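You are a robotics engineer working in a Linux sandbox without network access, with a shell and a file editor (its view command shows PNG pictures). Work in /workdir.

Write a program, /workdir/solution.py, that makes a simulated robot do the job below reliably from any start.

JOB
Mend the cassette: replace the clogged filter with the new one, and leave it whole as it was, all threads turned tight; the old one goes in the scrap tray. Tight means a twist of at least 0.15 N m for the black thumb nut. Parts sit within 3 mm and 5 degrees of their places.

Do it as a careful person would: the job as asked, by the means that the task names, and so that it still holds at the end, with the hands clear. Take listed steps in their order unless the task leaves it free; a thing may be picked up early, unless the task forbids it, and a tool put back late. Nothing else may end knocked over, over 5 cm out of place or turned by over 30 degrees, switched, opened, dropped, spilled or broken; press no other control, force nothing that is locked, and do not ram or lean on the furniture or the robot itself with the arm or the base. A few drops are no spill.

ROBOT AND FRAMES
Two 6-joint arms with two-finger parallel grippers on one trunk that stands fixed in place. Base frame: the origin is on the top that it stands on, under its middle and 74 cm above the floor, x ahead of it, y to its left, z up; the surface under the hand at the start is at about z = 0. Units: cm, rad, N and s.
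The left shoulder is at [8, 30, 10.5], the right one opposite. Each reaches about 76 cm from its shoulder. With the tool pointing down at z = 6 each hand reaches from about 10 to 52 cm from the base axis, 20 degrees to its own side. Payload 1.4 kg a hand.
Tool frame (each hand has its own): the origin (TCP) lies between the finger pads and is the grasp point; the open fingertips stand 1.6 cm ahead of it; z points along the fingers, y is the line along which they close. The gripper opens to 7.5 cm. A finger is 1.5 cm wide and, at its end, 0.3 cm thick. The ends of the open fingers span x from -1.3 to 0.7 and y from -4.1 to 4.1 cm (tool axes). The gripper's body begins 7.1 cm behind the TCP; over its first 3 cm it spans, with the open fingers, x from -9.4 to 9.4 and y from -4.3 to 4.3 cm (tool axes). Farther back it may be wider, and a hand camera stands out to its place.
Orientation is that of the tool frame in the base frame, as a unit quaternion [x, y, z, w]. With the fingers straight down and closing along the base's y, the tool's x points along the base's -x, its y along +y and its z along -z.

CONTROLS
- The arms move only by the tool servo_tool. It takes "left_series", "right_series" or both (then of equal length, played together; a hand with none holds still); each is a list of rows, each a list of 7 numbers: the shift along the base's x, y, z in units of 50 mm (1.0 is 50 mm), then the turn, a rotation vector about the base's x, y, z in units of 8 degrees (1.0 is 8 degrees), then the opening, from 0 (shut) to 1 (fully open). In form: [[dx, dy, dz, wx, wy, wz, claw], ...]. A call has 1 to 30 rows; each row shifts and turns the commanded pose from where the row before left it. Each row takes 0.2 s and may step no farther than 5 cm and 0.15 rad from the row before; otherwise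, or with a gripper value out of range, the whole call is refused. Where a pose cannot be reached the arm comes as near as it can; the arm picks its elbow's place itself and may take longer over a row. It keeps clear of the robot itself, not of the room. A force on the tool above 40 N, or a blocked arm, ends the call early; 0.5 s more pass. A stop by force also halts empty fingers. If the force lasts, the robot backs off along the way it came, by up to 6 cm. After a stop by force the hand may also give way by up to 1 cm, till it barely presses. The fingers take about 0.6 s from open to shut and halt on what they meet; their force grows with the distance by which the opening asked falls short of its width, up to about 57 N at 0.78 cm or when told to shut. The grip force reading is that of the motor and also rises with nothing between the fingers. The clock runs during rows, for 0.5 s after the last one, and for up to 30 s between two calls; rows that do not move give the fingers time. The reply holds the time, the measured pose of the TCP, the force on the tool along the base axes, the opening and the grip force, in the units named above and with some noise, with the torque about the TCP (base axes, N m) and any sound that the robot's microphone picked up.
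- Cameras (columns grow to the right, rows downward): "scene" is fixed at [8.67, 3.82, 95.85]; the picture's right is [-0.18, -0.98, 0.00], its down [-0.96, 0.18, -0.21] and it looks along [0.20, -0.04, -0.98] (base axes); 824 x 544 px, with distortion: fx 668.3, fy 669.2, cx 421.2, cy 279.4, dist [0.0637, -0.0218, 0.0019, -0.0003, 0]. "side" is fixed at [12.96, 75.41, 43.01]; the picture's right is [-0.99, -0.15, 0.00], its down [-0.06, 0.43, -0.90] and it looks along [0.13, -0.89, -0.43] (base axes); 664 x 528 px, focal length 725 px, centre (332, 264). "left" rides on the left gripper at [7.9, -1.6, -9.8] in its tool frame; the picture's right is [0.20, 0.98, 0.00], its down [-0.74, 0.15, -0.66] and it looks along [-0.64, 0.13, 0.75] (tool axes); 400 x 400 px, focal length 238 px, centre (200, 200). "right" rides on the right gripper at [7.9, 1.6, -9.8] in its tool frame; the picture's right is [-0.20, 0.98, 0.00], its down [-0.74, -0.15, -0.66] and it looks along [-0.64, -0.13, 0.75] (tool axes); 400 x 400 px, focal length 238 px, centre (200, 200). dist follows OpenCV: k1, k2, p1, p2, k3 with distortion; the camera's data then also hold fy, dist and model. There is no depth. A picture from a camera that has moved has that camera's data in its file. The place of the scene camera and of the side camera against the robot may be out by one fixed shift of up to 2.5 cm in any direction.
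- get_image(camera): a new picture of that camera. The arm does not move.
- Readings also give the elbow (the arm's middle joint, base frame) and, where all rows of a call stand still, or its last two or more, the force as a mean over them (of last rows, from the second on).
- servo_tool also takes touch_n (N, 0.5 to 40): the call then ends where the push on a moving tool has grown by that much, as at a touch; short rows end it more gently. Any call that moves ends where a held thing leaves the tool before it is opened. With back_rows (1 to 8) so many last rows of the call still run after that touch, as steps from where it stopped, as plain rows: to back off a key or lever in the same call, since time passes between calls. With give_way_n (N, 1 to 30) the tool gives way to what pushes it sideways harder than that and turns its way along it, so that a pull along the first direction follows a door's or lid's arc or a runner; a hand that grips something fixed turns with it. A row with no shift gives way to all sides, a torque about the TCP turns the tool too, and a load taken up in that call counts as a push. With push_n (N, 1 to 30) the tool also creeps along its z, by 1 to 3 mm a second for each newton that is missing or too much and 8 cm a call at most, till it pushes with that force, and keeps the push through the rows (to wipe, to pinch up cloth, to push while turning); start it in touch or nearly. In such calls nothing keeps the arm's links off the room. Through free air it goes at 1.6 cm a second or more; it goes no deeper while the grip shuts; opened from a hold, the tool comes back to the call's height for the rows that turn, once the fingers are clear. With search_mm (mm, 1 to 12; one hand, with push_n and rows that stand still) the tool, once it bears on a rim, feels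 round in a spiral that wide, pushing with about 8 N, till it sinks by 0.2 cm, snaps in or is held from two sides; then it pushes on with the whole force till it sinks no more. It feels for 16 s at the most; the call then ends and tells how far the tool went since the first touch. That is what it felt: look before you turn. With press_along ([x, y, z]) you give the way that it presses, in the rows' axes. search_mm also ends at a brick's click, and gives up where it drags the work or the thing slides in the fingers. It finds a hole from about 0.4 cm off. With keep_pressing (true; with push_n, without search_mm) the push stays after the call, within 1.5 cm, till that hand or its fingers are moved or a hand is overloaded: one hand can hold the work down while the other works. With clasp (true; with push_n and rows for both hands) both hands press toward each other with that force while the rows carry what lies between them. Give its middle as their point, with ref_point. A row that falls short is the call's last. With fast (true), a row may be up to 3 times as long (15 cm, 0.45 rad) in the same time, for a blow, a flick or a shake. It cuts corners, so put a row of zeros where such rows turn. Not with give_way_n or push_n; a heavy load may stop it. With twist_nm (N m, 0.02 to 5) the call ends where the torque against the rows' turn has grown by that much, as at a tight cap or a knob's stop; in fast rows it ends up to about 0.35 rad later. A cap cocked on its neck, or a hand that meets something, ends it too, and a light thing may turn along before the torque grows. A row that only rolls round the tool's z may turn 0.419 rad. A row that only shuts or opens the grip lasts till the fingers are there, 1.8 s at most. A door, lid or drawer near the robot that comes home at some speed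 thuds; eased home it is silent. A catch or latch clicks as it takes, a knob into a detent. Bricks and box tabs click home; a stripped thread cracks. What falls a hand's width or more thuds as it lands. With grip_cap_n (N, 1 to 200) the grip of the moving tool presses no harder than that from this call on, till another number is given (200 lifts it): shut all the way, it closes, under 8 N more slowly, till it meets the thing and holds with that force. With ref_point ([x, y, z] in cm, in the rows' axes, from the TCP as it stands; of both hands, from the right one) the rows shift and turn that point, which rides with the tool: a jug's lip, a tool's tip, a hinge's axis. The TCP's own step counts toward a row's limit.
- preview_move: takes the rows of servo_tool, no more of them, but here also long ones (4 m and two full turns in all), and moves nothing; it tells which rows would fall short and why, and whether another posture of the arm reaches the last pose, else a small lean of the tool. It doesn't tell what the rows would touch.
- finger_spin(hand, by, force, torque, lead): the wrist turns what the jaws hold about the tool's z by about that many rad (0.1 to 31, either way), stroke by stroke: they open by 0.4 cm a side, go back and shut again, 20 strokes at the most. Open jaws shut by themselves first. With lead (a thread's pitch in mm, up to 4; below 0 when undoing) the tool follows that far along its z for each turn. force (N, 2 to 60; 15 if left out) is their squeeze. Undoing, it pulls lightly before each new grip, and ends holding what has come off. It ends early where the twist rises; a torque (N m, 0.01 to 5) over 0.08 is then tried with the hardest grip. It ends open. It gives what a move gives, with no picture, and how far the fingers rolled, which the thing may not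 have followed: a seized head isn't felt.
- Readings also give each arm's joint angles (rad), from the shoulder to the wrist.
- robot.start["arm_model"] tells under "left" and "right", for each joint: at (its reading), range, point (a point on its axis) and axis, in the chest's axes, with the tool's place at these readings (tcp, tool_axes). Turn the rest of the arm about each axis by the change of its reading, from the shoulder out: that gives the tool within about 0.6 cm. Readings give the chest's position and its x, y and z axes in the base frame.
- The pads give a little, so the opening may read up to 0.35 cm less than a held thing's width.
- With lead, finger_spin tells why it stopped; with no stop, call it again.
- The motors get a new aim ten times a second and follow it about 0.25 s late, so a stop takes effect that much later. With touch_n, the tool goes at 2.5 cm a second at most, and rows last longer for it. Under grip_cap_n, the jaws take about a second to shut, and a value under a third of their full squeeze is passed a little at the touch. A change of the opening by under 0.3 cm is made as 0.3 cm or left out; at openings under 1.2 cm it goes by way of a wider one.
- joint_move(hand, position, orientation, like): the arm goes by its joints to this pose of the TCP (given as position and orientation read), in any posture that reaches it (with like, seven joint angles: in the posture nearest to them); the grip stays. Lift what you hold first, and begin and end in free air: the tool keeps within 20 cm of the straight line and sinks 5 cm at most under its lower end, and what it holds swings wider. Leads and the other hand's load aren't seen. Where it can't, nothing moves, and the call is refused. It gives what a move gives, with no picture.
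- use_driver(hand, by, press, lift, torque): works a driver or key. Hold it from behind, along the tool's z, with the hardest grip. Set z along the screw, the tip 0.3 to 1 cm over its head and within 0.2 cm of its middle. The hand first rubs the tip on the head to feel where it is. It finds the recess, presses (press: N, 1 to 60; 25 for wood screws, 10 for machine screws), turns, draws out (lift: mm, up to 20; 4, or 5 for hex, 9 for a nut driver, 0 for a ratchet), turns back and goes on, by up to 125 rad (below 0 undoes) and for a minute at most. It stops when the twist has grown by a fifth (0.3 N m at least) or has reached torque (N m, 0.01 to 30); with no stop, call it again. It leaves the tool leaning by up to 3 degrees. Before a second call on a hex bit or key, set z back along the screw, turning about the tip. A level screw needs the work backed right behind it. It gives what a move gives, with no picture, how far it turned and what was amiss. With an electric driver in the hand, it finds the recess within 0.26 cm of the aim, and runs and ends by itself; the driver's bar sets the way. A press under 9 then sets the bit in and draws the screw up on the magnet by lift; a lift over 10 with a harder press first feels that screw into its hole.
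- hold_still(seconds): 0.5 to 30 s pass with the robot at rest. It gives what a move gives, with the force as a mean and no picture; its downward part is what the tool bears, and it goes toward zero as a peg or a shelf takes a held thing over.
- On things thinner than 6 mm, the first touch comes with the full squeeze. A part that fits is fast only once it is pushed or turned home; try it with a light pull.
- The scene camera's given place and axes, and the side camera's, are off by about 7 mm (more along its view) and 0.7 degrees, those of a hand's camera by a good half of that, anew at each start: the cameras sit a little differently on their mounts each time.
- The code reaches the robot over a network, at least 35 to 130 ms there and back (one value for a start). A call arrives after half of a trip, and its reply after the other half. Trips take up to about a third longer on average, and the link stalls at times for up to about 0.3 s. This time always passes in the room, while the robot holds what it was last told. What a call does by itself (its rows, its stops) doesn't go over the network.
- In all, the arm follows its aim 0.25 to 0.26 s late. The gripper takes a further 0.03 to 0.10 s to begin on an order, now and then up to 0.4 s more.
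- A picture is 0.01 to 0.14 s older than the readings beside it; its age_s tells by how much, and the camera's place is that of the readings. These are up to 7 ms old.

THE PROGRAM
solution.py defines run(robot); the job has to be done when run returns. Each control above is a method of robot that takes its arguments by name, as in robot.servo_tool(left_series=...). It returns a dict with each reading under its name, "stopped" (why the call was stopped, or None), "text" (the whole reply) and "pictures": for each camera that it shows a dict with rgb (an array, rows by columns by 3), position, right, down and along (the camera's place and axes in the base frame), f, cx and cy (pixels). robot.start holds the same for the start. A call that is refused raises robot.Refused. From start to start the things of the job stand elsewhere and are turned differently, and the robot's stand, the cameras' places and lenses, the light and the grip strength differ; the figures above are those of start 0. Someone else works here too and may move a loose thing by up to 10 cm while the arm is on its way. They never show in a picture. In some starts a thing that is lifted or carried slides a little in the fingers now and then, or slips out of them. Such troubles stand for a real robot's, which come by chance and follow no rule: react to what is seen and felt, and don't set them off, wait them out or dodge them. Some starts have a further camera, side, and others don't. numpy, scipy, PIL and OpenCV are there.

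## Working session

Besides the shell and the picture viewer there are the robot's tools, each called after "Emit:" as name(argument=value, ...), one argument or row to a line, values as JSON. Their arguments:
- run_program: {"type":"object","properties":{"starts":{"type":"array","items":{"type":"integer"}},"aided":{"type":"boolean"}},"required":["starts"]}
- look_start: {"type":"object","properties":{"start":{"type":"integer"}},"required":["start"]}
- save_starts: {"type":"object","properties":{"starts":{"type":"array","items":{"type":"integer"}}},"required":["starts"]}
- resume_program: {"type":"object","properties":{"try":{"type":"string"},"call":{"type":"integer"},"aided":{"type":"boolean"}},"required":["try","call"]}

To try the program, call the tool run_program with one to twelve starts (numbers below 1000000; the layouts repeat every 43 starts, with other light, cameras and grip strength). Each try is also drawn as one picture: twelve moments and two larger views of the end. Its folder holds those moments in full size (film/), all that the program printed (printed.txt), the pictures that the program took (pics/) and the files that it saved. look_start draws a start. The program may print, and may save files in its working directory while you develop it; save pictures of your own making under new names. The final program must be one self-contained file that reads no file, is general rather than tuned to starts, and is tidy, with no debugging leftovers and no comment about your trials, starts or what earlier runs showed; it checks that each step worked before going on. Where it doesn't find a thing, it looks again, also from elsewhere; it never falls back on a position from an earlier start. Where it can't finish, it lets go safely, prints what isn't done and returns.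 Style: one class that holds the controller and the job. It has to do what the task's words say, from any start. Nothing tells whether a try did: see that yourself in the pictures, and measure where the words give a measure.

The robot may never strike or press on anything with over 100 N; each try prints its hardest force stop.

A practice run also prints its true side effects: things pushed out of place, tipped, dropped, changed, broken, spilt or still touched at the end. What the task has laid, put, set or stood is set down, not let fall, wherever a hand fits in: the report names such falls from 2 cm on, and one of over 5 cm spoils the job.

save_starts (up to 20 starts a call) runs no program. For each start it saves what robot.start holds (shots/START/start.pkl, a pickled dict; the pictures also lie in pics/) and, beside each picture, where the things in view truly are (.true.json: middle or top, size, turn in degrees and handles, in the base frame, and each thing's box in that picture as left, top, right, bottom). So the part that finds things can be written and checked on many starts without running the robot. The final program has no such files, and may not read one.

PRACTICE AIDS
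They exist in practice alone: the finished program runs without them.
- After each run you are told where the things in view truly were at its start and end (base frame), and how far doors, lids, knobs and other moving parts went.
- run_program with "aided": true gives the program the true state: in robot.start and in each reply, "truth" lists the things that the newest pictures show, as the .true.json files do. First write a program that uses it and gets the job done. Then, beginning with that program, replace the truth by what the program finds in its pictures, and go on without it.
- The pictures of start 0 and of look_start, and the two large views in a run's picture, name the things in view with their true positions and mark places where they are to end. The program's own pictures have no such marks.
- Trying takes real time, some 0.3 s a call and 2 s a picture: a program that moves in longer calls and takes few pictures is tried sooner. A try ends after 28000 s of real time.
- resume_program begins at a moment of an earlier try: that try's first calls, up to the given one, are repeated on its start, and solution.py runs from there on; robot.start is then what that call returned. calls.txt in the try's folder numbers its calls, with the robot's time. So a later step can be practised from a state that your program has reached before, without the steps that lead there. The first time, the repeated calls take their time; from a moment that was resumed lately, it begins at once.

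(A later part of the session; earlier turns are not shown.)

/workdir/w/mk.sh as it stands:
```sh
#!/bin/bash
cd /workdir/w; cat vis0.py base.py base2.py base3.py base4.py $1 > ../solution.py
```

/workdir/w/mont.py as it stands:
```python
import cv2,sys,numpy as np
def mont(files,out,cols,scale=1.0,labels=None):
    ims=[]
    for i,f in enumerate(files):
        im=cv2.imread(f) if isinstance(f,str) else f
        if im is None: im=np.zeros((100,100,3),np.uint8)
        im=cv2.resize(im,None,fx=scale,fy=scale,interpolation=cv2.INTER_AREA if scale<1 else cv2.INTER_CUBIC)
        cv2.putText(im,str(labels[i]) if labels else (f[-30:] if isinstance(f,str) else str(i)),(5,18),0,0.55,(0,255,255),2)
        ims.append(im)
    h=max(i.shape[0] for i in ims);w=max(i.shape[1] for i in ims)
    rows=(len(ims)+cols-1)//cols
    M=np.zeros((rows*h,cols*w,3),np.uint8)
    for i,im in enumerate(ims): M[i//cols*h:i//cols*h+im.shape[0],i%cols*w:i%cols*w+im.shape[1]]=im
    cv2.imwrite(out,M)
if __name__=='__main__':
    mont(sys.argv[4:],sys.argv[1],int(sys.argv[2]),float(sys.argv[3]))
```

```bash
cd /workdir; cut -c1-300 runs/020*/dbg.txt
```

```text
   look 245 1.00 [ 0.68 -0.07  0.11  1.52 -1.06  0.83] [ 25.18  -3.56 -87.72]
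   look 238 1.00 [ 0.11  0.07  0.09  0.29 -0.15  0.01] [ 25.05  -3.6  -87.43]
   look 246 1.00 [ 0.02 -0.06 -0.01 -0.27  0.06  0.01] [ 25.05  -3.64 -87.43]
   look 271 1.00 [-1.01  0.01  0.06 -1.3   1.68  2.13] [ 25.36  -3.52 -87.05]
   look 239 1.00 [ 0.09  0.14 -0.02  0.09 -0.07  0.11] [ 25.24  -3.53 -87.4 ]
   look 248 0.97 [ 0.08  0.01 -0.03  0.27 -0.03 -0.05] [ 25.13  -3.56 -87.58]
   look 251 1.00 [ 0.04  0.06 -0.    0.06  0.01  0.06] [ 25.14  -3.57 -87.6 ]
   look 249 1.00 [-0.    0.08 -0.01  0.46  0.18 -0.09] [ 25.18  -3.58 -87.46]
MARK cal call 22 t 371.90
pre t 386.30 [25.26 -3.49  5.14] tilt [0.13 0.13] head 92.7 F [ 0.9  0.8 -3. ] T [ 0.01 -0.03  0.04] gap 7.50 0.00 
grip t 388.70 [25.27 -3.38  5.29] tilt [0.27 0.34] head 92.5 F [ 0.6 -0.1  0. ] T [-0.01  0.02  0.06] gap 5.58 10.00 
    truth [('grill', 25.7, -3.4, 7.2, -88.0, 0), ('dust ', 25.6, -3.5, 3.1, -88.0, 0), ('clogg', 25.5, -3.6, 1.9, -88.0, 0), ('new f', 32.1, 24.4, 0.8, -151.0, 0), ('casse', 25.6, -3.6, 2.8, -88.0, 0)]
put t 399.60 [15.52 -7.89  1.7 ] tilt [0.   0.07] head 91.9 F [-0.2 -0.2  3.9] T [0.04 0.01 0.01] gap 5.58 9.60 
    truth [('grill', 15.9, -8.0, 0.4, -88.0, 0), ('dust ', 25.6, -3.5, 3.1, -88.0, 0), ('clogg', 25.6, -3.6, 1.9, -88.0, 0), ('new f', 32.1, 24.4, 0.8, -151.0, 0), ('casse', 25.6, -3.6, 2.8, -88.0, 0)]
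MARK grille off call 61 t 425.00
pre t 437.00 [25.05 -3.63  4.29] tilt [-0.35 -0.13] head 92.6 F [-3.2 -5.4 -0.6] T [-0.02 -0.03  0.01] gap 7.47 0.00 
grip t 439.40 [25.16 -3.41  4.21] tilt [-0.38  0.03] head 92.6 F [-2.  -2.7 -0.1] T [-0.01 -0.08 -0.07] gap 5.55 10.30 
    truth [('grill', 15.9, -8.0, 0.4, -88.0, 0), ('dust ', 25.6, -3.4, 7.5, -88.0, 0), ('clogg', 25.6, -3.6, 1.9, -88.0, 0), ('new f', 32.1, 24.4, 0.8, -151.0, 0), ('casse', 25.6, -3.5, 2.8, -88.0, 0)]
put t 452.80 [15.45 -8.04  2.39] tilt [-0.36 -0.56] head 92.0 F [-0.3 -0.9  3.9] T [0.03 0.01 0.01] gap 5.55 10.90 
    truth [('grill', 16.7, -8.0, 0.4, -88.0, 0), ('dust ', 16.4, -8.1, 1.2, -89.0, 0), ('clogg', 25.6, -3.6, 1.9, -88.0, 0), ('new f', 32.1, 24.4, 0.8, -151.0, 0), ('casse', 25.6, -3.5, 2.8, -88.0, 0)]
MARK screen off call 101 t 478.10
pre t 489.40 [25.2  -3.59  3.01] tilt [-0.09  0.07] head 92.4 F [ 3.2  4.1 -1. ] T [-0.03  0.06 -0.06] gap 7.45 0.10 
grip t 492.20 [25.17 -3.54  3.15] tilt [0.16 0.19] head 92.6 F [1.9 2.8 0.5] T [ 0.02  0.06 -0.03] gap 4.95 11.60 
    truth [('grill', 16.7, -8.0, 0.4, -88.0, 0), ('dust ', 16.4, -8.1, 1.2, -89.0, 0), ('clogg', 25.6, -3.5, 7.3, -88.0, 0), ('new f', 32.1, 24.4, 0.8, -151.0, 0), ('casse', 25.6, -3.5, 2.8, -88.0, 0)]
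put t 527.40 [ 33.54 -22.32   2.52] tilt [0.39 1.28] head 88.2 F [3.6 1.3 3.6] T [0.11 0.12 0.08] gap 4.97 8.30 
    truth [('grill', 16.7, -8.0, 0.4, -88.0, 0), ('dust ', 16.4, -8.1, 1.2, -89.0, 0), ('clogg', 34.0, -22.6, 2.6, -92.0, 10), ('new f', 32.1, 24.4, 0.8, -151.0, 0), ('casse', 25.6, -3.5, 2.8, -88.0, 0)]
MARK old out call 148 t 552.00
```

```bash
cd /workdir; ls; ls v; cat v/mk.sh; cat v/0head.py v/1geom.py v/2shape.py
```

```text
__pycache__
pics
runs
shots
solution.py
start0
v
w
0head.py
1geom.py
2shape.py
3arm.py
4see.py
dev.py
lib.py
mk.sh
t1.py
x0.py
x1.py
x2.py
x3.py
x4.py
x5.py
#!/bin/bash
cd /workdir/v; cat 0head.py 1geom.py 2shape.py 3arm.py 4see.py dev.py x0.py $1 > ../solution.py; python3 -m py_compile ../solution.py
"""Replace the clogged filter of the cassette and screw the cassette together again.

Lengths are in cm and angles in rad. Poses are 4x4 matrices in the base frame. The hand cameras
do all the finding; every look also refines a model of how the arm differs from its readings.
"""
from types import SimpleNamespace

import cv2
import numpy as np
from scipy.ndimage import map_coordinates

HANDS = ("left", "right")
SIDE = {"left": 1, "right": -1}
JOINTS = [0, 1, 3, 4, 5, 6]
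TIP = 1.55                  # from the TCP to the fingertips
WRIST = (-4.4, 0, -16.6, 1)  # where the last two joint axes meet, in the tool frame
FRICTION = np.radians([.25, .68, .5, .45, .47, .45])  # by how much a joint trails its command

# Errors of an arm: base shift and tilt, joint offsets, sag, backlash, camera shift and tilt.
ERROR_MEAN = np.r_[0, 0, -.25, np.radians([0, -.9, 0, 0, 0, 0, 0, 0, .3, -.1, 1, .85]),
                   np.radians([-.16, -.03, .02, -.06, -.07, -.05]), 0, .05, 0, 0, 0, 0]
ERROR_SPREAD = np.r_[.6, .6, .3, np.radians([.4, .5, 1, 1, 1, 2.5, 2.5, 2.5]),
                     np.radians([.3] * 4 + [.02] * 6), .03, .05, .04, np.radians([.1] * 3)]
ERRORS = len(ERROR_MEAN)


class Trouble(Exception):
    """A step did not work."""


# ---------------------------------------------------------------- geometry

def rotation(vector):
    return cv2.Rodrigues(np.asarray(vector, float))[0]


def pose(position=(0, 0, 0), turn=(0, 0, 0)):
    """A pose from a position and a rotation vector or matrix."""
    out = np.eye(4)
    out[:3, :3] = turn if np.ndim(turn) == 2 else rotation(turn)
    out[:3, 3] = position
    return out


def inverse(a):
    return pose(-a[:3, :3].T @ a[:3, 3], a[:3, :3].T)


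def apply(a, points):
    return np.asarray(points) @ a[:3, :3].T + a[:3, 3]


def turn_of(a):
    return cv2.Rodrigues(np.ascontiguousarray(a[:3, :3]))[0].ravel() if np.trace(a[:3, :3]) < 2.99 \
        else np.array([a[2, 1] - a[1, 2], a[0, 2] - a[2, 0], a[1, 0] - a[0, 1]]) / 2


def difference(a, b):
    """The shift and the turn, in base axes, that take pose b to pose a."""
    return np.r_[a[:3, 3] - b[:3, 3], turn_of(a[:3, :3] @ b[:3, :3].T)]


def wrap(angle, period=2 * np.pi):
    return (angle + period / 2) % period - period / 2


def yaw_of(a):
    return np.arctan2(a[1, 0], a[0, 0])


def flat(x, y, yaw, z=0.0):
    return pose((x, y, z), (0, 0, yaw))


def down(x, y, z, heading):
    """Fingers straight down; the hand's camera looks along the heading."""
    return flat(x, y, heading, z) @ np.diag([-1.0, 1, -1, 1])


def raised(a, height):
    return pose((0, 0, height)) @ a


def at_height(a, z):
    return raised(a, z - a[2, 3])


def project(picture, points):
    """Pixels of points that are given in the camera's frame."""
    return points[..., :2] / np.maximum(points[..., 2:], .1) * picture["f"] + [picture["cx"] - .5, picture["cy"] - .5]


def corners(length, width, low, high):
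    return np.array([(x * length / 2, y * width / 2, z) for x in (-1, 1) for y in (-1, 1) for z in (low, high)])


# ---------------------------------------------------------------- what the things look like
# An edge point is a row: x, y, z where it faces away from the camera, z where it faces the camera,
# outward normal (2), and +1 if the thing's own colour channel is brighter inside than outside.

def rectangle(length, width, top, bottom=None, sign=1, step=.5, margin=.5, x=0.0):
    rows = []
    for span, reach, along, across in ((length, width, (1, 0), (0, 1)), (width, length, (0, 1), (1, 0))):
        count = int((span - 2 * margin) / step) + 1
        for t in (np.arange(count) - (count - 1) / 2) * step:
            for normal in (np.array(across), -np.array(across)):
                place = np.multiply(along, t) + normal * reach / 2 + (x, 0)
                rows.append([*place, top, top if bottom is None else bottom, *normal, sign])
    return np.array(rows)


def circle(radius, top, bottom, sign, count, x=0.0):
    angles = np.arange(count) * 2 * np.pi / count
    return np.array([[x + radius * c, radius * s, top, bottom, c, s, sign] for c, s in zip(np.cos(angles), np.sin(angles))])


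def whiteness(rgb):
    return rgb.min(2)


SHAPES = {
    "grille": SimpleNamespace(size=(22.8, 5.6, .8), channel=whiteness, edges=np.vstack(
        [rectangle(22.8, 5.6, .8, 0)] + [rectangle(.9, 4.2, .8, None, -1, .7, .3, i * 1.3) for i in range(-6, 7)])),
}

# Straight outlines of the open fingers as the left camera sees them: from, to, side, points.
FINGER_LINES = np.array([
    [.70, -2.43, -5.22, .69, -.68, -1.01, -1, 14], [.66, -.65, -.5, .65, -.36, 1.15, -1, 5],
    [.66, -.22, 1.56, .64, -.08, 1.54, -1, 2], [-.76, .04, 1.07, -6.16, -.3, -4.88, -1, 18],
    [-5.07, .2, -3.69, -.81, -.04, 1.08, 1, 14], [-.45, -.01, 1.45, .3, 0, 1.53, 1, 3],
    [.64, .08, 1.54, .66, .22, 1.56, 1, 2], [.67, .34, 1.15, .66, .77, -1.15, 1, 7],
    [.67, .92, -1.54, .68, 2.23, -4.69, 1, 12], [.59, 2.39, -4.95, .56, 2.44, -6.7, 1, 8],
    [.07, -2.5, -7.05, .05, -.37, -7.05, 0, 8]])
FINGER_HULL = np.array([(x, y, 1.65) for x in (.75, -.7) for y in (-.15, .35)] + [(.75, 1, -1.4)]
                       + [(x, y, z) for x in (.75, -6.4) for y in (-.5, 2.6) for z in (-5, -7.2)])
LEFT_CAMERA = pose((7.865, -1.627, -9.766), rotation(turn_of(np.array(
    [[.2026, -.7385, -.6431], [.9793, .1531, .1327], [0, -.6566, .7542]]))))


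def find_edges(image, picture, points, tangents, outward, reach):
    """Looks across each expected edge (camera frame) for the steepest fall in brightness.

    Returns the pixels, their normals, how far along them the edge lies, and its strength.
    """
    pixels = project(picture, points)
    along = project(picture, points + .01 * tangents) - pixels
    along /= np.linalg.norm(along, axis=1)[:, None] + 1e-12
    normals = along[:, ::-1] * (-1, 1)
    normals *= np.sign(((project(picture, points + .01 * outward) - pixels) * normals).sum(1))[:, None]
    steps = np.arange(-reach - 1, reach + 1.01, .25)
    samples = pixels[:, None, None] + normals[:, None, None] * steps[:, None, None] + along[:, None, None] * np.c_[[-1, 0, 1]]
    profile = map_coordinates(image, [samples[..., 1], samples[..., 0]], order=1, mode="nearest").mean(2)
    fall, steps = profile[:, :-4] - profile[:, 4:], steps[2:-2]
    best = (fall * np.exp(-.5 * (steps / reach) ** 2))[:, 2:-2].argmax(1) + 2
    before, peak, after = (fall[np.arange(len(best)), best + k] for k in (-2, 0, 2))
    offsets = steps[best] + .5 * np.clip(.5 * (before - after) / np.minimum(before - 2 * peak + after, -1e-6), -1, 1)
    return pixels, normals, offsets, peak


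def fit_edges(image, picture, hidden, edges_at, guess, spread, reaches, contrast):
    """Fits a pose (camera frame) to edges in an image, starting from a guess with a 6x6 covariance.

    edges_at(eye) gives points, tangents and normals towards the dark, all in the thing's frame.
    """
    change, weight = np.zeros(7), np.zeros((7, 7))
    weight[:6, :6], weight[6, 6] = np.linalg.inv(spread), 4.0
    for reach in reaches:
        now = guess @ pose(change[:3], change[3:6])
        points, tangents, outward = edges_at(inverse(now)[:3, 3])
        pixels, normals, offsets, strength = find_edges(
            image, picture, apply(now, points), tangents @ now[:3, :3].T, outward @ now[:3, :3].T, reach)
        cells = np.clip(np.rint(pixels), 0, np.array(hidden.shape[::-1]) - 1).astype(int)
        shown = ~hidden[cells[:, 1], cells[:, 0]]
        targets = (pixels * normals).sum(1) + offsets
        for _ in range(4):
            now = guess @ pose(change[:3], change[3:6])
            seen = apply(now, points)
            depth = np.maximum(seen[:, 2:], .1)
            misses = targets - (project(picture, seen) * normals).sum(1) - change[6]
            slope = picture["f"] * np.c_[normals, -(normals * seen[:, :2]).sum(1)[:, None] / depth] / depth @ now[:3, :3]
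            jacobian = np.c_[slope, np.cross(points, slope), np.ones(len(points))]
            trust = shown * np.clip(strength / contrast - .2, 0, 1) / (1 + (misses / (.3 * reach)) ** 2) ** 2 / (.25 * reach) ** 2
            information = jacobian.T @ (jacobian * trust[:, None]) + weight
            change += np.linalg.solve(information, jacobian.T @ (trust * misses) - weight @ change)
    matched = shown & (np.abs(misses) < .9) & (strength > .3 * contrast)
    return SimpleNamespace(pose=guess @ pose(change[:3], change[3:6]), change=change[:6], shown=shown, matched=matched,
                           spread=np.linalg.inv(information)[:6, :6], share=matched.sum() / max(shown.sum(), 1),
                           surprise=change[:6] @ weight[:6, :6] @ change[:6])


def outline(edges, eye):
    """Points, tangents and normals towards the dark of a thing's edges as seen from the eye."""
    facing = ((eye[:2] - edges[:, :2]) * edges[:, 4:6]).sum(1) > 0
    zero = np.zeros(len(edges))
    return (np.c_[edges[:, :2], np.where(facing, edges[:, 3], edges[:, 2])],
            np.c_[-edges[:, 5], edges[:, 4], zero], np.c_[edges[:, 4:6] * edges[:, 6:], zero])


def camera_on_hand(picture, hand):
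    """Measures where a hand's camera sits in the tool frame, from a picture of the open fingers."""
    blue = picture["rgb"][:, ::SIDE[hand], 2].astype(np.float32)
    points, tangents = [], []
    for line in FINGER_LINES:
        for t in np.linspace(0, 1, int(line[7])):
            points.append(line[:3] * (1 - t) + line[3:6] * t + (0, 3.75 * line[6], 0))
            tangents.append((line[3:6] - line[:3]) / np.linalg.norm(line[3:6] - line[:3]))
    points, tangents = apply(inverse(LEFT_CAMERA), points), np.array(tangents) @ LEFT_CAMERA[:3, :3]
    outward = np.cross(points, tangents)
    normals = outward[:, :2] / np.linalg.norm(outward[:, :2], axis=1)[:, None]
    rise = np.dstack(np.gradient(cv2.GaussianBlur(np.log(blue + 10), (0, 0), 1.5))[::-1])
    shifts = np.mgrid[-.8:.81:.08, -.8:.81:.08, -1.5:1.51:.15].reshape(3, -1).T
    cells = np.clip(np.rint(project(picture, points + shifts[:, None])), 0, len(blue) - 1).astype(int)
    scores = np.clip(-(rise[cells[..., 1], cells[..., 0]] * normals).sum(2), -.03, .08).sum(1)
    fit = fit_edges(blue, picture, np.zeros(blue.shape, bool), lambda eye: (points, tangents, outward),
                    pose(shifts[scores.argmax()]), np.diag([.3, .3, .5, .0045, .0045, .0045]) ** 2, (4, 3, 2, 1.5, 1.5), 20)
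    camera = LEFT_CAMERA @ inverse(fit.pose)
    return np.diag([1, SIDE[hand], 1, 1]) @ camera @ np.diag([SIDE[hand], 1, 1, 1]), fit.share
```

```bash
cd /workdir; cat v/3arm.py v/4see.py
```

```text
class CassetteJob:
    def __init__(self, robot):
        self.robot = robot
        self.reading = robot.start
        self.arms = {hand: self.new_arm(hand, i) for i, hand in enumerate(HANDS)}
        self.things = {name: SimpleNamespace(name=name, shape=shape, level=0.0, known=False,
                                             slot=slice(2 * ERRORS + 3 * i, 2 * ERRORS + 3 * i + 3))
                       for i, (name, shape) in enumerate(SHAPES.items())}
        # One estimate holds the errors of both arms and x, y and yaw of every thing.
        self.state = np.r_[ERROR_MEAN, ERROR_MEAN, np.zeros(3 * len(SHAPES))]
        self.doubt = np.diag(np.r_[ERROR_SPREAD, ERROR_SPREAD, np.ones(3 * len(SHAPES))] ** 2)
        self.take_reading(robot.start)

    # ------------------------------------------------------------ the arms

    def new_arm(self, hand, index):
        model = self.reading["arm_model"][hand]
        chest = pose(self.reading["chest position"], np.array(self.reading["chest axes"]).T)
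        axes = np.array(model["axis"])[JOINTS] @ chest[:3, :3].T
        tool = pose(model["tcp"], rotation(turn_of(np.array(model["tool_axes"]).T)))
        at = np.array(model["at"])[JOINTS]
        return SimpleNamespace(
            at=at, q=at, limits=np.array(model["range"])[JOINTS], points=apply(chest, model["point"])[JOINTS],
            axes=axes / np.linalg.norm(axes, axis=1)[:, None], tool=chest @ tool,
            errors=slice(index * ERRORS, (index + 1) * ERRORS), slack=np.zeros(6), lag=np.zeros(6),
            camera=camera_on_hand(self.reading["pictures"][hand], hand)[0], opening=1.0, held=None)

    def chain(self, hand, q):
        """The tool's pose as the readings give it at these joint angles, and its Jacobian."""
        arm, frame, points, axes = self.arms[hand], np.eye(4), [], []
        for point, axis, angle in zip(arm.points, arm.axes, q - arm.at):
            points.append(apply(frame, point))
            axes.append(frame[:3, :3] @ axis)
            turn = rotation(axis * angle)
            frame = frame @ pose(point - turn @ point, turn)
        tool = frame @ arm.tool
        return tool, np.c_[np.cross(axes, tool[:3, 3] - points), axes].T

    def tool(self, hand, q=None, slack=None, state=None):
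        """Where the tool truly is."""
        arm = self.arms[hand]
        q = arm.q if q is None else q
        errors = (self.state if state is None else state)[arm.errors]
        sag = np.r_[0, errors[11:15], 0] * -self.chain(hand, q)[1][2] / 30
        play = errors[15:21] * (arm.slack if slack is None else slack)
        base = pose(arm.points[0] + errors[:3], (errors[3], errors[4], 0)) @ pose(-arm.points[0])
        return base @ self.chain(hand, q + errors[5:11] + sag + play)[0]

    def eye(self, hand, q=None, slack=None, state=None):
        """Where the hand's camera truly is."""
        errors = (self.state if state is None else state)[self.arms[hand].errors]
        return self.tool(hand, q, slack, state) @ self.arms[hand].camera @ pose(errors[21:24], errors[24:27])

    def roll_for(self, hand, goal):
        """The roll joint's angle, roughly, for a pose with the fingers down."""
        x, y = (goal @ WRIST)[:2] - self.arms[hand].points[0, :2]
        return wrap(yaw_of(-goal) - np.arctan2(y, x))

    def joints_for(self, hand, goal, near=None, slack=np.zeros(6)):
        """Joint angles that truly put the tool at the goal, or None."""
        arm, roll = self.arms[hand], self.roll_for(hand, goal)
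        x, y = (goal @ WRIST)[:2] - arm.points[0, :2]
        q = np.array([-np.arctan2(y, x) * SIDE[hand], .3, 1.7, 1.1, 1.57, roll * SIDE[hand]]) if near is None else near
        scale = np.repeat([1, 20], 3)
        for _ in range(14):
            miss = difference(goal, self.tool(hand, q, slack)) * scale
            if np.abs(miss).max() < .004:
                return q
            jacobian = self.chain(hand, q)[1] * scale[:, None]
            step = np.linalg.solve(jacobian.T @ jacobian + .2 * np.eye(6), jacobian.T @ miss)
            q = q + step * min(1, .5 / np.abs(step).max())
        return None

    def room(self, hand, goal):
        """How far (rad) the joints stay from their limits at the goal; below 0 it is out of reach."""
        q, limits = self.joints_for(hand, goal), self.arms[hand].limits
        return -1.0 if q is None else min((q - limits[:, 0]).min(), (limits[:, 1] - q).min())

    def take_reading(self, reply):
        self.reading = reply
        for hand, arm in self.arms.items():
            q = np.array(reply[hand + "_joint angles"])[JOINTS]
            tool, jacobian = self.chain(hand, q)
            jacobian = jacobian[:3]
            q = q + jacobian.T @ np.linalg.solve(jacobian @ jacobian.T + 900 * np.eye(3), reply[hand + "_position"] - tool[:3, 3])
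            moved = q - arm.q
            arm.slack = np.clip(arm.slack + moved / .003, -1, 1)
            arm.q, arm.lag = q, arm.lag - moved
            offsets = np.arange(5, 11) + arm.errors.start
            self.doubt[offsets, offsets] += 1e-6 * np.abs(moved)

    def send(self, hand, path, openings=None, free=True, **options):
        """Moves through joint angles, one row each, and leads every joint by its friction.

        Returns why the call was stopped, if it was.
        """
        arm, rows = self.arms[hand], []
        before, start, lead = arm.q, arm.q, arm.lag
        last = self.chain(hand, arm.q + arm.lag)[0]
        for q, opening in zip(path, openings or [arm.opening] * len(path)):
            push = np.clip((q - before) / .002, -1, 1)
            if free:
                lead = lead + push * np.maximum(.85 * FRICTION - lead * np.sign(push), 0)
            command = self.chain(hand, q + lead)[0]
            step = difference(command, last)
            rows.append([*map(float, step[:3] / 5), *map(float, np.degrees(step[3:]) / 8), float(opening)])
            before, last, arm.opening = q, command, opening
        arm.lag = path[-1] + lead - arm.q
        self.take_reading(self.robot.servo_tool(**{hand + "_series": rows}, **options))
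        if self.reading["stopped"]:
            arm.lag = np.zeros(6)
        elif free:
            settled = np.abs(arm.q - start) > .02
            arm.lag = np.where(settled, np.clip(arm.lag, -1.2 * FRICTION, 1.2 * FRICTION), arm.lag)
        return self.reading["stopped"]

    def line(self, hand, goal, step=2.0, start=None):
        """Joint angles along which the wrist goes straight to the goal."""
        arm = self.arms[hand]
        start = arm.q if start is None else start
        end = self.joints_for(hand, goal, start if np.abs(difference(goal, self.tool(hand, start))[3:]).max() < .3 else None)
        if end is None or (end < arm.limits[:, 0]).any() or (end > arm.limits[:, 1]).any():
            raise Trouble(f"the {hand} hand cannot reach {goal[:3, 3].round()}")
        slack = np.clip(arm.slack + (end - start) / .003, -1, 1)
        end = self.joints_for(hand, goal, end, slack)
        first, last = self.chain(hand, start)[0], self.chain(hand, end)[0]
        count = int(max(np.linalg.norm((last - first) @ WRIST) + 4.4 * abs(end[5] - start[5]), 1e-6) / step
                    + 1 + (np.abs(end - start)[[0, 4, 5]].sum() + abs((end - start)[1:4].sum())) / .2)
        path = []
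        for t in np.arange(1, count + 1) / count:
            q = start + t * (end - start)
            for _ in range(3):
                tool, jacobian = self.chain(hand, q)
                wrist = (tool @ WRIST)[:3]
                slope = jacobian[:3] + np.cross(jacobian[3:].T, wrist - tool[:3, 3]).T
                slope = slope[:, :3] - np.outer(slope[:, 3], (0, 1, 1))
                step_ = np.linalg.solve(slope, ((first + t * (last - first)) @ WRIST)[:3] - wrist)
                q = q + np.r_[step_, -step_[1] - step_[2], 0, step_[0] * 0]
            path.append(q)
        return path

    def move(self, hand, goal, step=2.5, within=None, **options):
        """Moves the tool to a pose; with a tolerance (cm), corrects until it is there."""
        for _ in range(5):
            path = self.line(hand, goal, step)
            for i in range(0, len(path), 30):
                if self.send(hand, path[i:i + 30], **options):
                    return self.reading["stopped"]
            miss = difference(goal, self.tool(hand))
            if within is None or np.linalg.norm(miss * (1, 1, 1, 5, 5, 10)) < within:
                break
        return None

    # ------------------------------------------------------------ seeing

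    def photograph(self, hand):
        arm = self.arms[hand]
        picture = self.robot.get_image(camera=hand)["pictures"][hand]
        hidden = np.ones(picture["rgb"].shape[:2], np.uint8)
        hidden[3:310, 3:-3] = 0
        gap = self.reading[hand + "_finger_gap"]
        for side in (-1, 1):
            self.hide(hidden, picture, apply(inverse(arm.camera), (FINGER_HULL + (0, gap / 2, 0)) * (1, side, 1)))
        return SimpleNamespace(hand=hand, picture=picture, rgb=picture["rgb"].astype(np.float32), hidden=hidden > 0,
                               q=arm.q, slack=arm.slack)

    @staticmethod
    def hide(mask, picture, points):
        hull = cv2.convexHull(np.clip(project(picture, points), -3000, 3000).astype(np.int32))
        cv2.fillConvexPoly(mask, hull, 1)
        cv2.polylines(mask, [hull], True, 1, 3)

    def place_of(self, thing, state=None):
        return flat(*(self.state if state is None else state)[thing.slot], thing.level)

    def suppose(self, thing, place, cm, rad):
        """Forgets what was known of a thing's place and takes this one, with its uncertainty."""
        self.state[thing.slot] = *place[:2, 3], yaw_of(place)
        self.doubt[thing.slot, :] = self.doubt[:, thing.slot] = 0
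        self.doubt[thing.slot, thing.slot] = np.diag([cm, cm, rad]) ** 2

    def expect(self, view, thing):
        """The thing's pose in the camera's frame, its slope against the estimate, and its covariance."""
        def relative(state):
            return inverse(self.eye(view.hand, view.q, view.slack, state)) @ self.place_of(thing, state)

        guess, slope = relative(self.state), np.zeros((6, len(self.state)))
        for i in np.r_[self.arms[view.hand].errors, thing.slot]:
            state = self.state.copy()
            state[i] += 1e-4
            slope[:, i] = difference(inverse(guess) @ relative(state), np.eye(4)) / 1e-4
        return guess, slope, slope @ self.doubt @ slope.T + np.diag([.025, .025, .03, .003, .002, .001]) ** 2

    def fit(self, view, thing, guess, spread, reaches=(4, 3, 2, 1.5, 1.5)):
        shape = thing.shape
        return fit_edges(shape.channel(view.rgb), view.picture, view.hidden, lambda eye: outline(shape.edges, eye),
                         guess, spread, reaches, 25)

    def learn(self, fit, guess, slope, spread):
        """Takes a fitted pose into the estimate."""
        gain = self.doubt @ slope.T @ np.linalg.inv(spread)
        self.state += gain @ difference(inverse(guess) @ fit.pose, np.eye(4))
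        self.doubt -= gain @ (spread - fit.spread) @ gain.T
        self.doubt = (self.doubt + self.doubt.T) / 2

    def ground(self, view, image, level, xs, ys):
        """An image redrawn from above on a level plane; hidden places are NaN."""
        points = np.dstack([*np.meshgrid(xs, ys), np.full((len(ys), len(xs)), level)])
        seen = apply(inverse(self.eye(view.hand, view.q, view.slack)), points)
        pixels = np.where(seen[..., 2:] > 1, project(view.picture, seen), -9).astype(np.float32)
        image = np.where(view.hidden.reshape(view.hidden.shape + (1,) * (image.ndim - 2)), np.nan, image)
        return cv2.remap(image.astype(np.float32), pixels[..., 0], pixels[..., 1], cv2.INTER_LINEAR,
                         borderMode=cv2.BORDER_CONSTANT, borderValue=(np.nan,) * 3)

    def candidates(self, view, thing, middle, radius, yaws, cell=.15, count=4):
        """The places around a point at which the thing's edges match the picture best."""
        edges, eye = thing.shape.edges, self.eye(view.hand, view.q, view.slack)[:3, 3]
        edges = edges[::1 + 2 * (len(edges) // 160)]
        inner, pad = int(radius / cell), int(np.hypot(*thing.shape.size[:2]) / 2 / cell) + 2
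        offsets = np.arange(-inner - pad, inner + pad + 1) * cell
        xs, ys = middle[0] + offsets, middle[1] + offsets
        image, slopes = thing.shape.channel(view.rgb), {}
        for z in np.unique(edges[:, 2:4]):
            plan = cv2.GaussianBlur(self.ground(view, image, thing.level + z, xs, ys), (5, 5), .9)
            gy, gx = np.nan_to_num(np.gradient(plan))
            slopes[z] = np.array([gx, gy]) / np.sqrt(gx ** 2 + gy ** 2 + 25)
        size = 2 * inner + 1
        best, best_yaw = np.full((size, size), -1.0), np.zeros((size, size))
        for yaw in yaws:
            turn, answers, score = rotation((0, 0, yaw))[:2, :2], {}, np.zeros((size, size), np.float32)
            for edge in edges:
                key = tuple(edge[2:])
                if key not in answers:
                    nx, ny = (turn @ edge[4:6]).tolist()
                    facing = (eye[0] - xs) * nx + ((eye[1] - ys) * ny)[:, None] > 0
                    near, far = (-float(edge[6]) * (slopes[z][0] * nx + slopes[z][1] * ny) for z in (edge[3], edge[2]))
                    answers[key] = np.maximum(np.where(facing, near, far), -.3)
                i, j = np.rint(turn @ edge[:2] / cell).astype(int) + pad
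                score += answers[key][j:j + size, i:i + size]
            best_yaw[score > best] = yaw
            best = np.maximum(best, score)
        found = []
        for _ in range(count):
            j, i = np.unravel_index(best.argmax(), best.shape)
            found.append(flat(xs[i + pad], ys[j + pad], best_yaw[j, i], thing.level))
            cv2.circle(best, (int(i), int(j)), int(.8 / cell), -2, -1)
        return found
```

```bash
cd /workdir; cat v/dev.py v/x0.py v/lib.py; ls v/x*; ls runs
```

```text
import pickle, time
np.set_printoptions(precision=2,suppress=True,linewidth=200)
_out=open('dbg.txt','a')
def dbg(*a):
    _out.write(' '.join(('%.2f'%v if isinstance(v,(float,np.floating)) else str(v)) for v in a)+'\n');_out.flush()
D6=np.array([1,1,1,57.3,57.3,57.3])
class Spy:
    def __init__(s,r): s.r=r;s.start=r.start;s.log=[];s.Refused=r.Refused;s.truth={};s.note(r.start);s.n=0
    def note(s,o):
        for t in o.get('truth',[]):
            if 'centre' in t and 'nut' not in t['name']: s.truth[t['name']]=t
        nuts=[t for t in o.get('truth',[]) if 'nut' in t['name']]
        if nuts: s.truth['nuts']=nuts
    def __getattr__(s,n):
        def f(**k):
            o=getattr(s.r,n)(**k);s.log.append((n,'',k,o));s.note(o);s.n+=1;return o
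        return f
class Dev(CassetteJob):
    def __init__(s,robot):
        s.views=[];s.spy=Spy(robot)
        if 'arm_model' in robot.start and RESUME is None: CassetteJob.__init__(s,s.spy)
        elif isinstance(RESUME,int):
            now=s.spy.start;s.spy.start=pickle.load(open(f'/workdir/shots/{RESUME}/start.pkl','rb'));CassetteJob.__init__(s,s.spy);s.take_reading(now)
            for a in s.arms.values(): a.lag*=0
        else:
            import glob
            d=pickle.load(open(glob.glob(f'/workdir/runs/{RESUME[0]}*/marks.pkl')[0],'rb'))[RESUME[1]]
            s.__dict__.update(d['job']);s.robot=s.spy;s.spy.n=d['n']
            for n,t in s.things.items(): t.shape=SHAPES[n]
        s.marks={}
    def mark(s,name):
        d={k:v for k,v in s.__dict__.items() if k not in('robot','spy','views','marks')}
        for t in s.things.values(): t.shape=None
        s.marks[name]=dict(job=pickle.loads(pickle.dumps(d)),n=s.spy.n);dbg('MARK',name,'call',s.spy.n,'t',s.reading['time_s'])
        for n,t in s.things.items(): t.shape=SHAPES[n]
    def photograph(s,h):
        v=CassetteJob.photograph(s,h)
        s.views.append(dict(n=s.spy.n,hand=h,picture=v.picture,hidden=v.hidden,eye=s.eye(h),tool=s.tool(h),q=v.q,slack=v.slack,state=s.state.copy(),truth=dict(s.spy.truth)))
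        return v
    def show(s,h,tag=''):
        o=s.reading;T=s.tool(h)
        dbg(tag,'t',o['time_s'],T[:3,3],'tilt',np.degrees(T[:2,2]),'head %.1f'%np.degrees(yaw_of(-T)),'F',np.array(o[h+'_contact_force']),'T',np.array(o[h+'_wrist_torque']),'gap',o[h+'_finger_gap'],o[h+'_finger_force'],o['stopped'] or '',*[f'{k}: {v}' for k,v in o.items() if 'sound' in k or 'reach' in k])
    def tr(s,*names):
        T=s.spy.truth
        dbg('    truth',[(t['name'][:5],*t['centre'],t['yaw'],t['tilt']) for n in names for k in T if n in k for t in (T[k] if k=='nuts' else [T[k]])])
    def save(s):
        pickle.dump(s.marks,open('marks.pkl','wb'));pickle.dump(s.views,open('views.pkl','wb'))
        pickle.dump([(n,k,{a:b for a,b in o.items() if a not in('pictures','text','truth')}) for n,_,k,o in s.spy.log],open('calls.pkl','wb'))
def run(robot):
    x=Dev(robot)
    try: exp(x)
    except Exception:
        import traceback;dbg(traceback.format_exc())
    finally: x.save()
def glook(x,h,first=False,name='grille'):
    g=x.things[name];v=x.photograph(h);guess,slope,spread=x.expect(v,g)
    if first:
        C=x.candidates(v,g,x.state[g.slot],5,x.state[g.slot][2]+np.arange(-.15,.16,.03))
        f=max([x.fit(v,g,inverse(x.eye(h))@c,spread,(6,4,3,2,1.5,1.5)) for c in C],key=lambda f:f.share);f=x.fit(v,g,f.pose,spread)
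    else: f=x.fit(v,g,guess,spread,(8,6,4,3,2,1.5,1.5))
    if f.share>.8: x.learn(f,guess,slope,spread)
    dbg('   look',int(f.shown.sum()),f.share,difference(inverse(guess)@f.pose,np.eye(4))*D6,x.state[g.slot]*[1,1,57.3])
def calibrate(x):
    g=x.things['grille'];g.level=3.5;t=x.spy.truth['grille'];x.suppose(g,flat(*t['centre'][:2],np.radians(t['yaw'])),1,.03)
    for h in HANDS: x.move(h,down(20,34*SIDE[h],13,0))
    for h in HANDS:
        n=0
        for z,a,back in [(15,np.pi/2,4),(15,-np.pi/2,4),(13,0,-2),(13,np.pi,-2),(10,.9,0),(10,-.9,0),(10,2.2,0),(10,-2.2,0)]:
            W=x.place_of(g);T=at_height(W@down(0,0,0,a),z)@pose((back,0,0))
            if x.room(h,T)>.05: x.move(h,T);glook(x,h,n<2);n+=1
        x.move(h,down(20,34*SIDE[h],13,0))
def at_roll(x,h,p,z,roll):
    hd=0
    for _ in range(8): hd+=wrap(roll-x.roll_for(h,down(p[0],p[1],z,hd)))
    return down(p[0],p[1],z,hd)
def arc(x,h,p,z0,z1,hd0,a,per):
    n=int(np.ceil(abs(a)/per));q=x.arms[h].q;P=[];sl=x.arms[h].slack
    for i in range(1,n+1):
        q1=x.joints_for(h,down(p[0],p[1],z0+(z1-z0)*i/n,hd0+a*i/n),q,sl);sl=np.clip(sl+(q1-q)/.003,-1,1);q=q1;P.append(q)
    return P
import pickle,time,sys,glob,os
sys.path.insert(0,'/workdir/w')
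from mont import mont
exec(''.join(open('/workdir/v/'+f).read() for f in sorted(os.listdir('/workdir/v')) if f[0].isdigit() and f.endswith('.py')))
np.set_printoptions(precision=2,suppress=True,linewidth=200)
class Fake:
    class Refused(Exception): pass
def job(s):
    r=Fake();r.start=pickle.load(open(f'/workdir/shots/{s}/start.pkl','rb'));return CassetteJob(r)
def views(run): return pickle.load(open(glob.glob(f'/workdir/runs/{run}*/views.pkl')[0],'rb'))
v/x0.py
v/x1.py
v/x2.py
v/x3.py
v/x4.py
v/x5.py
004_start0
005_start24
005_start26
005_start41
005_start7
006_start0
007_start0
008_start0
009_start0
010_start0
011_start0
012_start0
013_start0
014_start0
014_start33
014_start37
015_start0
016_start0
017_start0
018_start0
019_start0
020_start0
```

```bash
cd /workdir; cat v/x5.py; cat w/mont.py; cat runs/020_start0/dbg.txt | cut -c1-220 | head -120
```

```text
RESUME=0
def exp(x):
    x.photograph('right');calibrate(x);x.mark('cal');g=x.things['grille'];h='right';W=at_height(x.place_of(g),0)
    def best(W,z,a=0,back=0):
        return max([at_height(W@down(0,0,0,a+k),z)@pose((back,0,0)) for k in (0,np.pi)],key=lambda T:x.room(h,T))
    def pics(W,tag):
        for z,a,back in [(14,np.pi/2,4),(11,0,-2),(9,.8,1)]:
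            T=best(W,z,a,back)
            if x.room(h,T)>.02: x.move(h,T);x.photograph(h);x.views[-1]['tag']=tag
    def pick(W,z,cap=15):
        x.arms[h].opening=1;x.move(h,best(W,9));x.move(h,best(W,z+2),within=.1);x.photograph(h);x.move(h,best(W,z),within=.08,step=.5);x.show(h,'pre')
        x.send(h,[x.arms[h].q]*3,[0]*3,grip_cap_n=cap);x.show(h,'grip');x.photograph(h)
        T=x.tool(h)
        for dz in (1,2,3): x.move(h,raised(T,dz),step=.3)
        x.move(h,at_height(T,8.5));x.photograph(h);x.tr('grille','screen','clog','new f','frame')
    def put(W,z):
        x.move(h,best(W,8.5));x.move(h,best(W,z+.7),within=.1);x.photograph(h);x.move(h,best(W,z-.15),step=.3);x.show(h,'put')
        x.send(h,[x.arms[h].q]*3,[.95]*3);x.move(h,at_height(x.tool(h),9));x.photograph(h);x.tr('grille','screen','clog','new f','frame')
    Pk=flat(15.5,-8,np.radians(-88))
    pick(W,3.65+TIP);put(Pk,.15+TIP);pics(Pk,'grille parked');pics(W,'screen on');x.mark('grille off')
    pick(W,2.85+TIP);put(Pk,.95+TIP);pics(Pk,'screen parked');pics(W,'old in');x.mark('screen off')
    pick(W,1.5+TIP,10);Tr=flat(33.4,-22.7,np.radians(-92));x.move(h,best(Tr,8.5));pics(Tr,'tray held');put(Tr,.8+TIP);pics(Tr,'tray full');pics(W,'empty');x.mark('old out')
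    x.move(h,down(20,-34,13,0));h='left';pics(W,'empty');N=flat(31.8,24.4,np.radians(-151));pics(N,'new')
import cv2,sys,numpy as np
def mont(files,out,cols,scale=1.0,labels=None):
    ims=[]
    for i,f in enumerate(files):
        im=cv2.imread(f) if isinstance(f,str) else f
        if im is None: im=np.zeros((100,100,3),np.uint8)
        im=cv2.resize(im,None,fx=scale,fy=scale,interpolation=cv2.INTER_AREA if scale<1 else cv2.INTER_CUBIC)
        cv2.putText(im,str(labels[i]) if labels else (f[-30:] if isinstance(f,str) else str(i)),(5,18),0,0.55,(0,255,255),2)
        ims.append(im)
    h=max(i.shape[0] for i in ims);w=max(i.shape[1] for i in ims)
    rows=(len(ims)+cols-1)//cols
    M=np.zeros((rows*h,cols*w,3),np.uint8)
    for i,im in enumerate(ims): M[i//cols*h:i//cols*h+im.shape[0],i%cols*w:i%cols*w+im.shape[1]]=im
    cv2.imwrite(out,M)
if __name__=='__main__':
    mont(sys.argv[4:],sys.argv[1],int(sys.argv[2]),float(sys.argv[3]))
   look 245 1.00 [ 0.68 -0.07  0.11  1.52 -1.06  0.83] [ 25.18  -3.56 -87.72]
   look 238 1.00 [ 0.11  0.07  0.09  0.29 -0.15  0.01] [ 25.05  -3.6  -87.43]
   look 246 1.00 [ 0.02 -0.06 -0.01 -0.27  0.06  0.01] [ 25.05  -3.64 -87.43]
   look 271 1.00 [-1.01  0.01  0.06 -1.3   1.68  2.13] [ 25.36  -3.52 -87.05]
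   look 239 1.00 [ 0.09  0.14 -0.02  0.09 -0.07  0.11] [ 25.24  -3.53 -87.4 ]
   look 248 0.97 [ 0.08  0.01 -0.03  0.27 -0.03 -0.05] [ 25.13  -3.56 -87.58]
   look 251 1.00 [ 0.04  0.06 -0.    0.06  0.01  0.06] [ 25.14  -3.57 -87.6 ]
   look 249 1.00 [-0.    0.08 -0.01  0.46  0.18 -0.09] [ 25.18  -3.58 -87.46]
MARK cal call 22 t 371.90
pre t 386.30 [25.26 -3.49  5.14] tilt [0.13 0.13] head 92.7 F [ 0.9  0.8 -3. ] T [ 0.01 -0.03  0.04] gap 7.50 0.00 
grip t 388.70 [25.27 -3.38  5.29] tilt [0.27 0.34] head 92.5 F [ 0.6 -0.1  0. ] T [-0.01  0.02  0.06] gap 5.58 10.00 
    truth [('grill', 25.7, -3.4, 7.2, -88.0, 0), ('dust ', 25.6, -3.5, 3.1, -88.0, 0), ('clogg', 25.5, -3.6, 1.9, -88.0, 0), ('new f', 32.1, 24.4, 0.8, -151.0, 0), ('casse', 25.6, -3.6, 2.8, -88.0, 0)]
put t 399.60 [15.52 -7.89  1.7 ] tilt [0.   0.07] head 91.9 F [-0.2 -0.2  3.9] T [0.04 0.01 0.01] gap 5.58 9.60 
    truth [('grill', 15.9, -8.0, 0.4, -88.0, 0), ('dust ', 25.6, -3.5, 3.1, -88.0, 0), ('clogg', 25.6, -3.6, 1.9, -88.0, 0), ('new f', 32.1, 24.4, 0.8, -151.0, 0), ('casse', 25.6, -3.6, 2.8, -88.0, 0)]
MARK grille off call 61 t 425.00
pre t 437.00 [25.05 -3.63  4.29] tilt [-0.35 -0.13] head 92.6 F [-3.2 -5.4 -0.6] T [-0.02 -0.03  0.01] gap 7.47 0.00 
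grip t 439.40 [25.16 -3.41  4.21] tilt [-0.38  0.03] head 92.6 F [-2.  -2.7 -0.1] T [-0.01 -0.08 -0.07] gap 5.55 10.30 
    truth [('grill', 15.9, -8.0, 0.4, -88.0, 0), ('dust ', 25.6, -3.4, 7.5, -88.0, 0), ('clogg', 25.6, -3.6, 1.9, -88.0, 0), ('new f', 32.1, 24.4, 0.8, -151.0, 0), ('casse', 25.6, -3.5, 2.8, -88.0, 0)]
put t 452.80 [15.45 -8.04  2.39] tilt [-0.36 -0.56] head 92.0 F [-0.3 -0.9  3.9] T [0.03 0.01 0.01] gap 5.55 10.90 
    truth [('grill', 16.7, -8.0, 0.4, -88.0, 0), ('dust ', 16.4, -8.1, 1.2, -89.0, 0), ('clogg', 25.6, -3.6, 1.9, -88.0, 0), ('new f', 32.1, 24.4, 0.8, -151.0, 0), ('casse', 25.6, -3.5, 2.8, -88.0, 0)]
MARK screen off call 101 t 478.10
pre t 489.40 [25.2  -3.59  3.01] tilt [-0.09  0.07] head 92.4 F [ 3.2  4.1 -1. ] T [-0.03  0.06 -0.06] gap 7.45 0.10 
grip t 492.20 [25.17 -3.54  3.15] tilt [0.16 0.19] head 92.6 F [1.9 2.8 0.5] T [ 0.02  0.06 -0.03] gap 4.95 11.60 
    truth [('grill', 16.7, -8.0, 0.4, -88.0, 0), ('dust ', 16.4, -8.1, 1.2, -89.0, 0), ('clogg', 25.6, -3.5, 7.3, -88.0, 0), ('new f', 32.1, 24.4, 0.8, -151.0, 0), ('casse', 25.6, -3.5, 2.8, -88.0, 0)]
put t 527.40 [ 33.54 -22.32   2.52] tilt [0.39 1.28] head 88.2 F [3.6 1.3 3.6] T [0.11 0.12 0.08] gap 4.97 8.30 
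    truth [('grill', 16.7, -8.0, 0.4, -88.0, 0), ('dust ', 16.4, -8.1, 1.2, -89.0, 0), ('clogg', 34.0, -22.6, 2.6, -92.0, 10), ('new f', 32.1, 24.4, 0.8, -151.0, 0), ('casse', 25.6, -3.5, 2.8, -88.0, 0)]
MARK old out call 148 t 552.00
```

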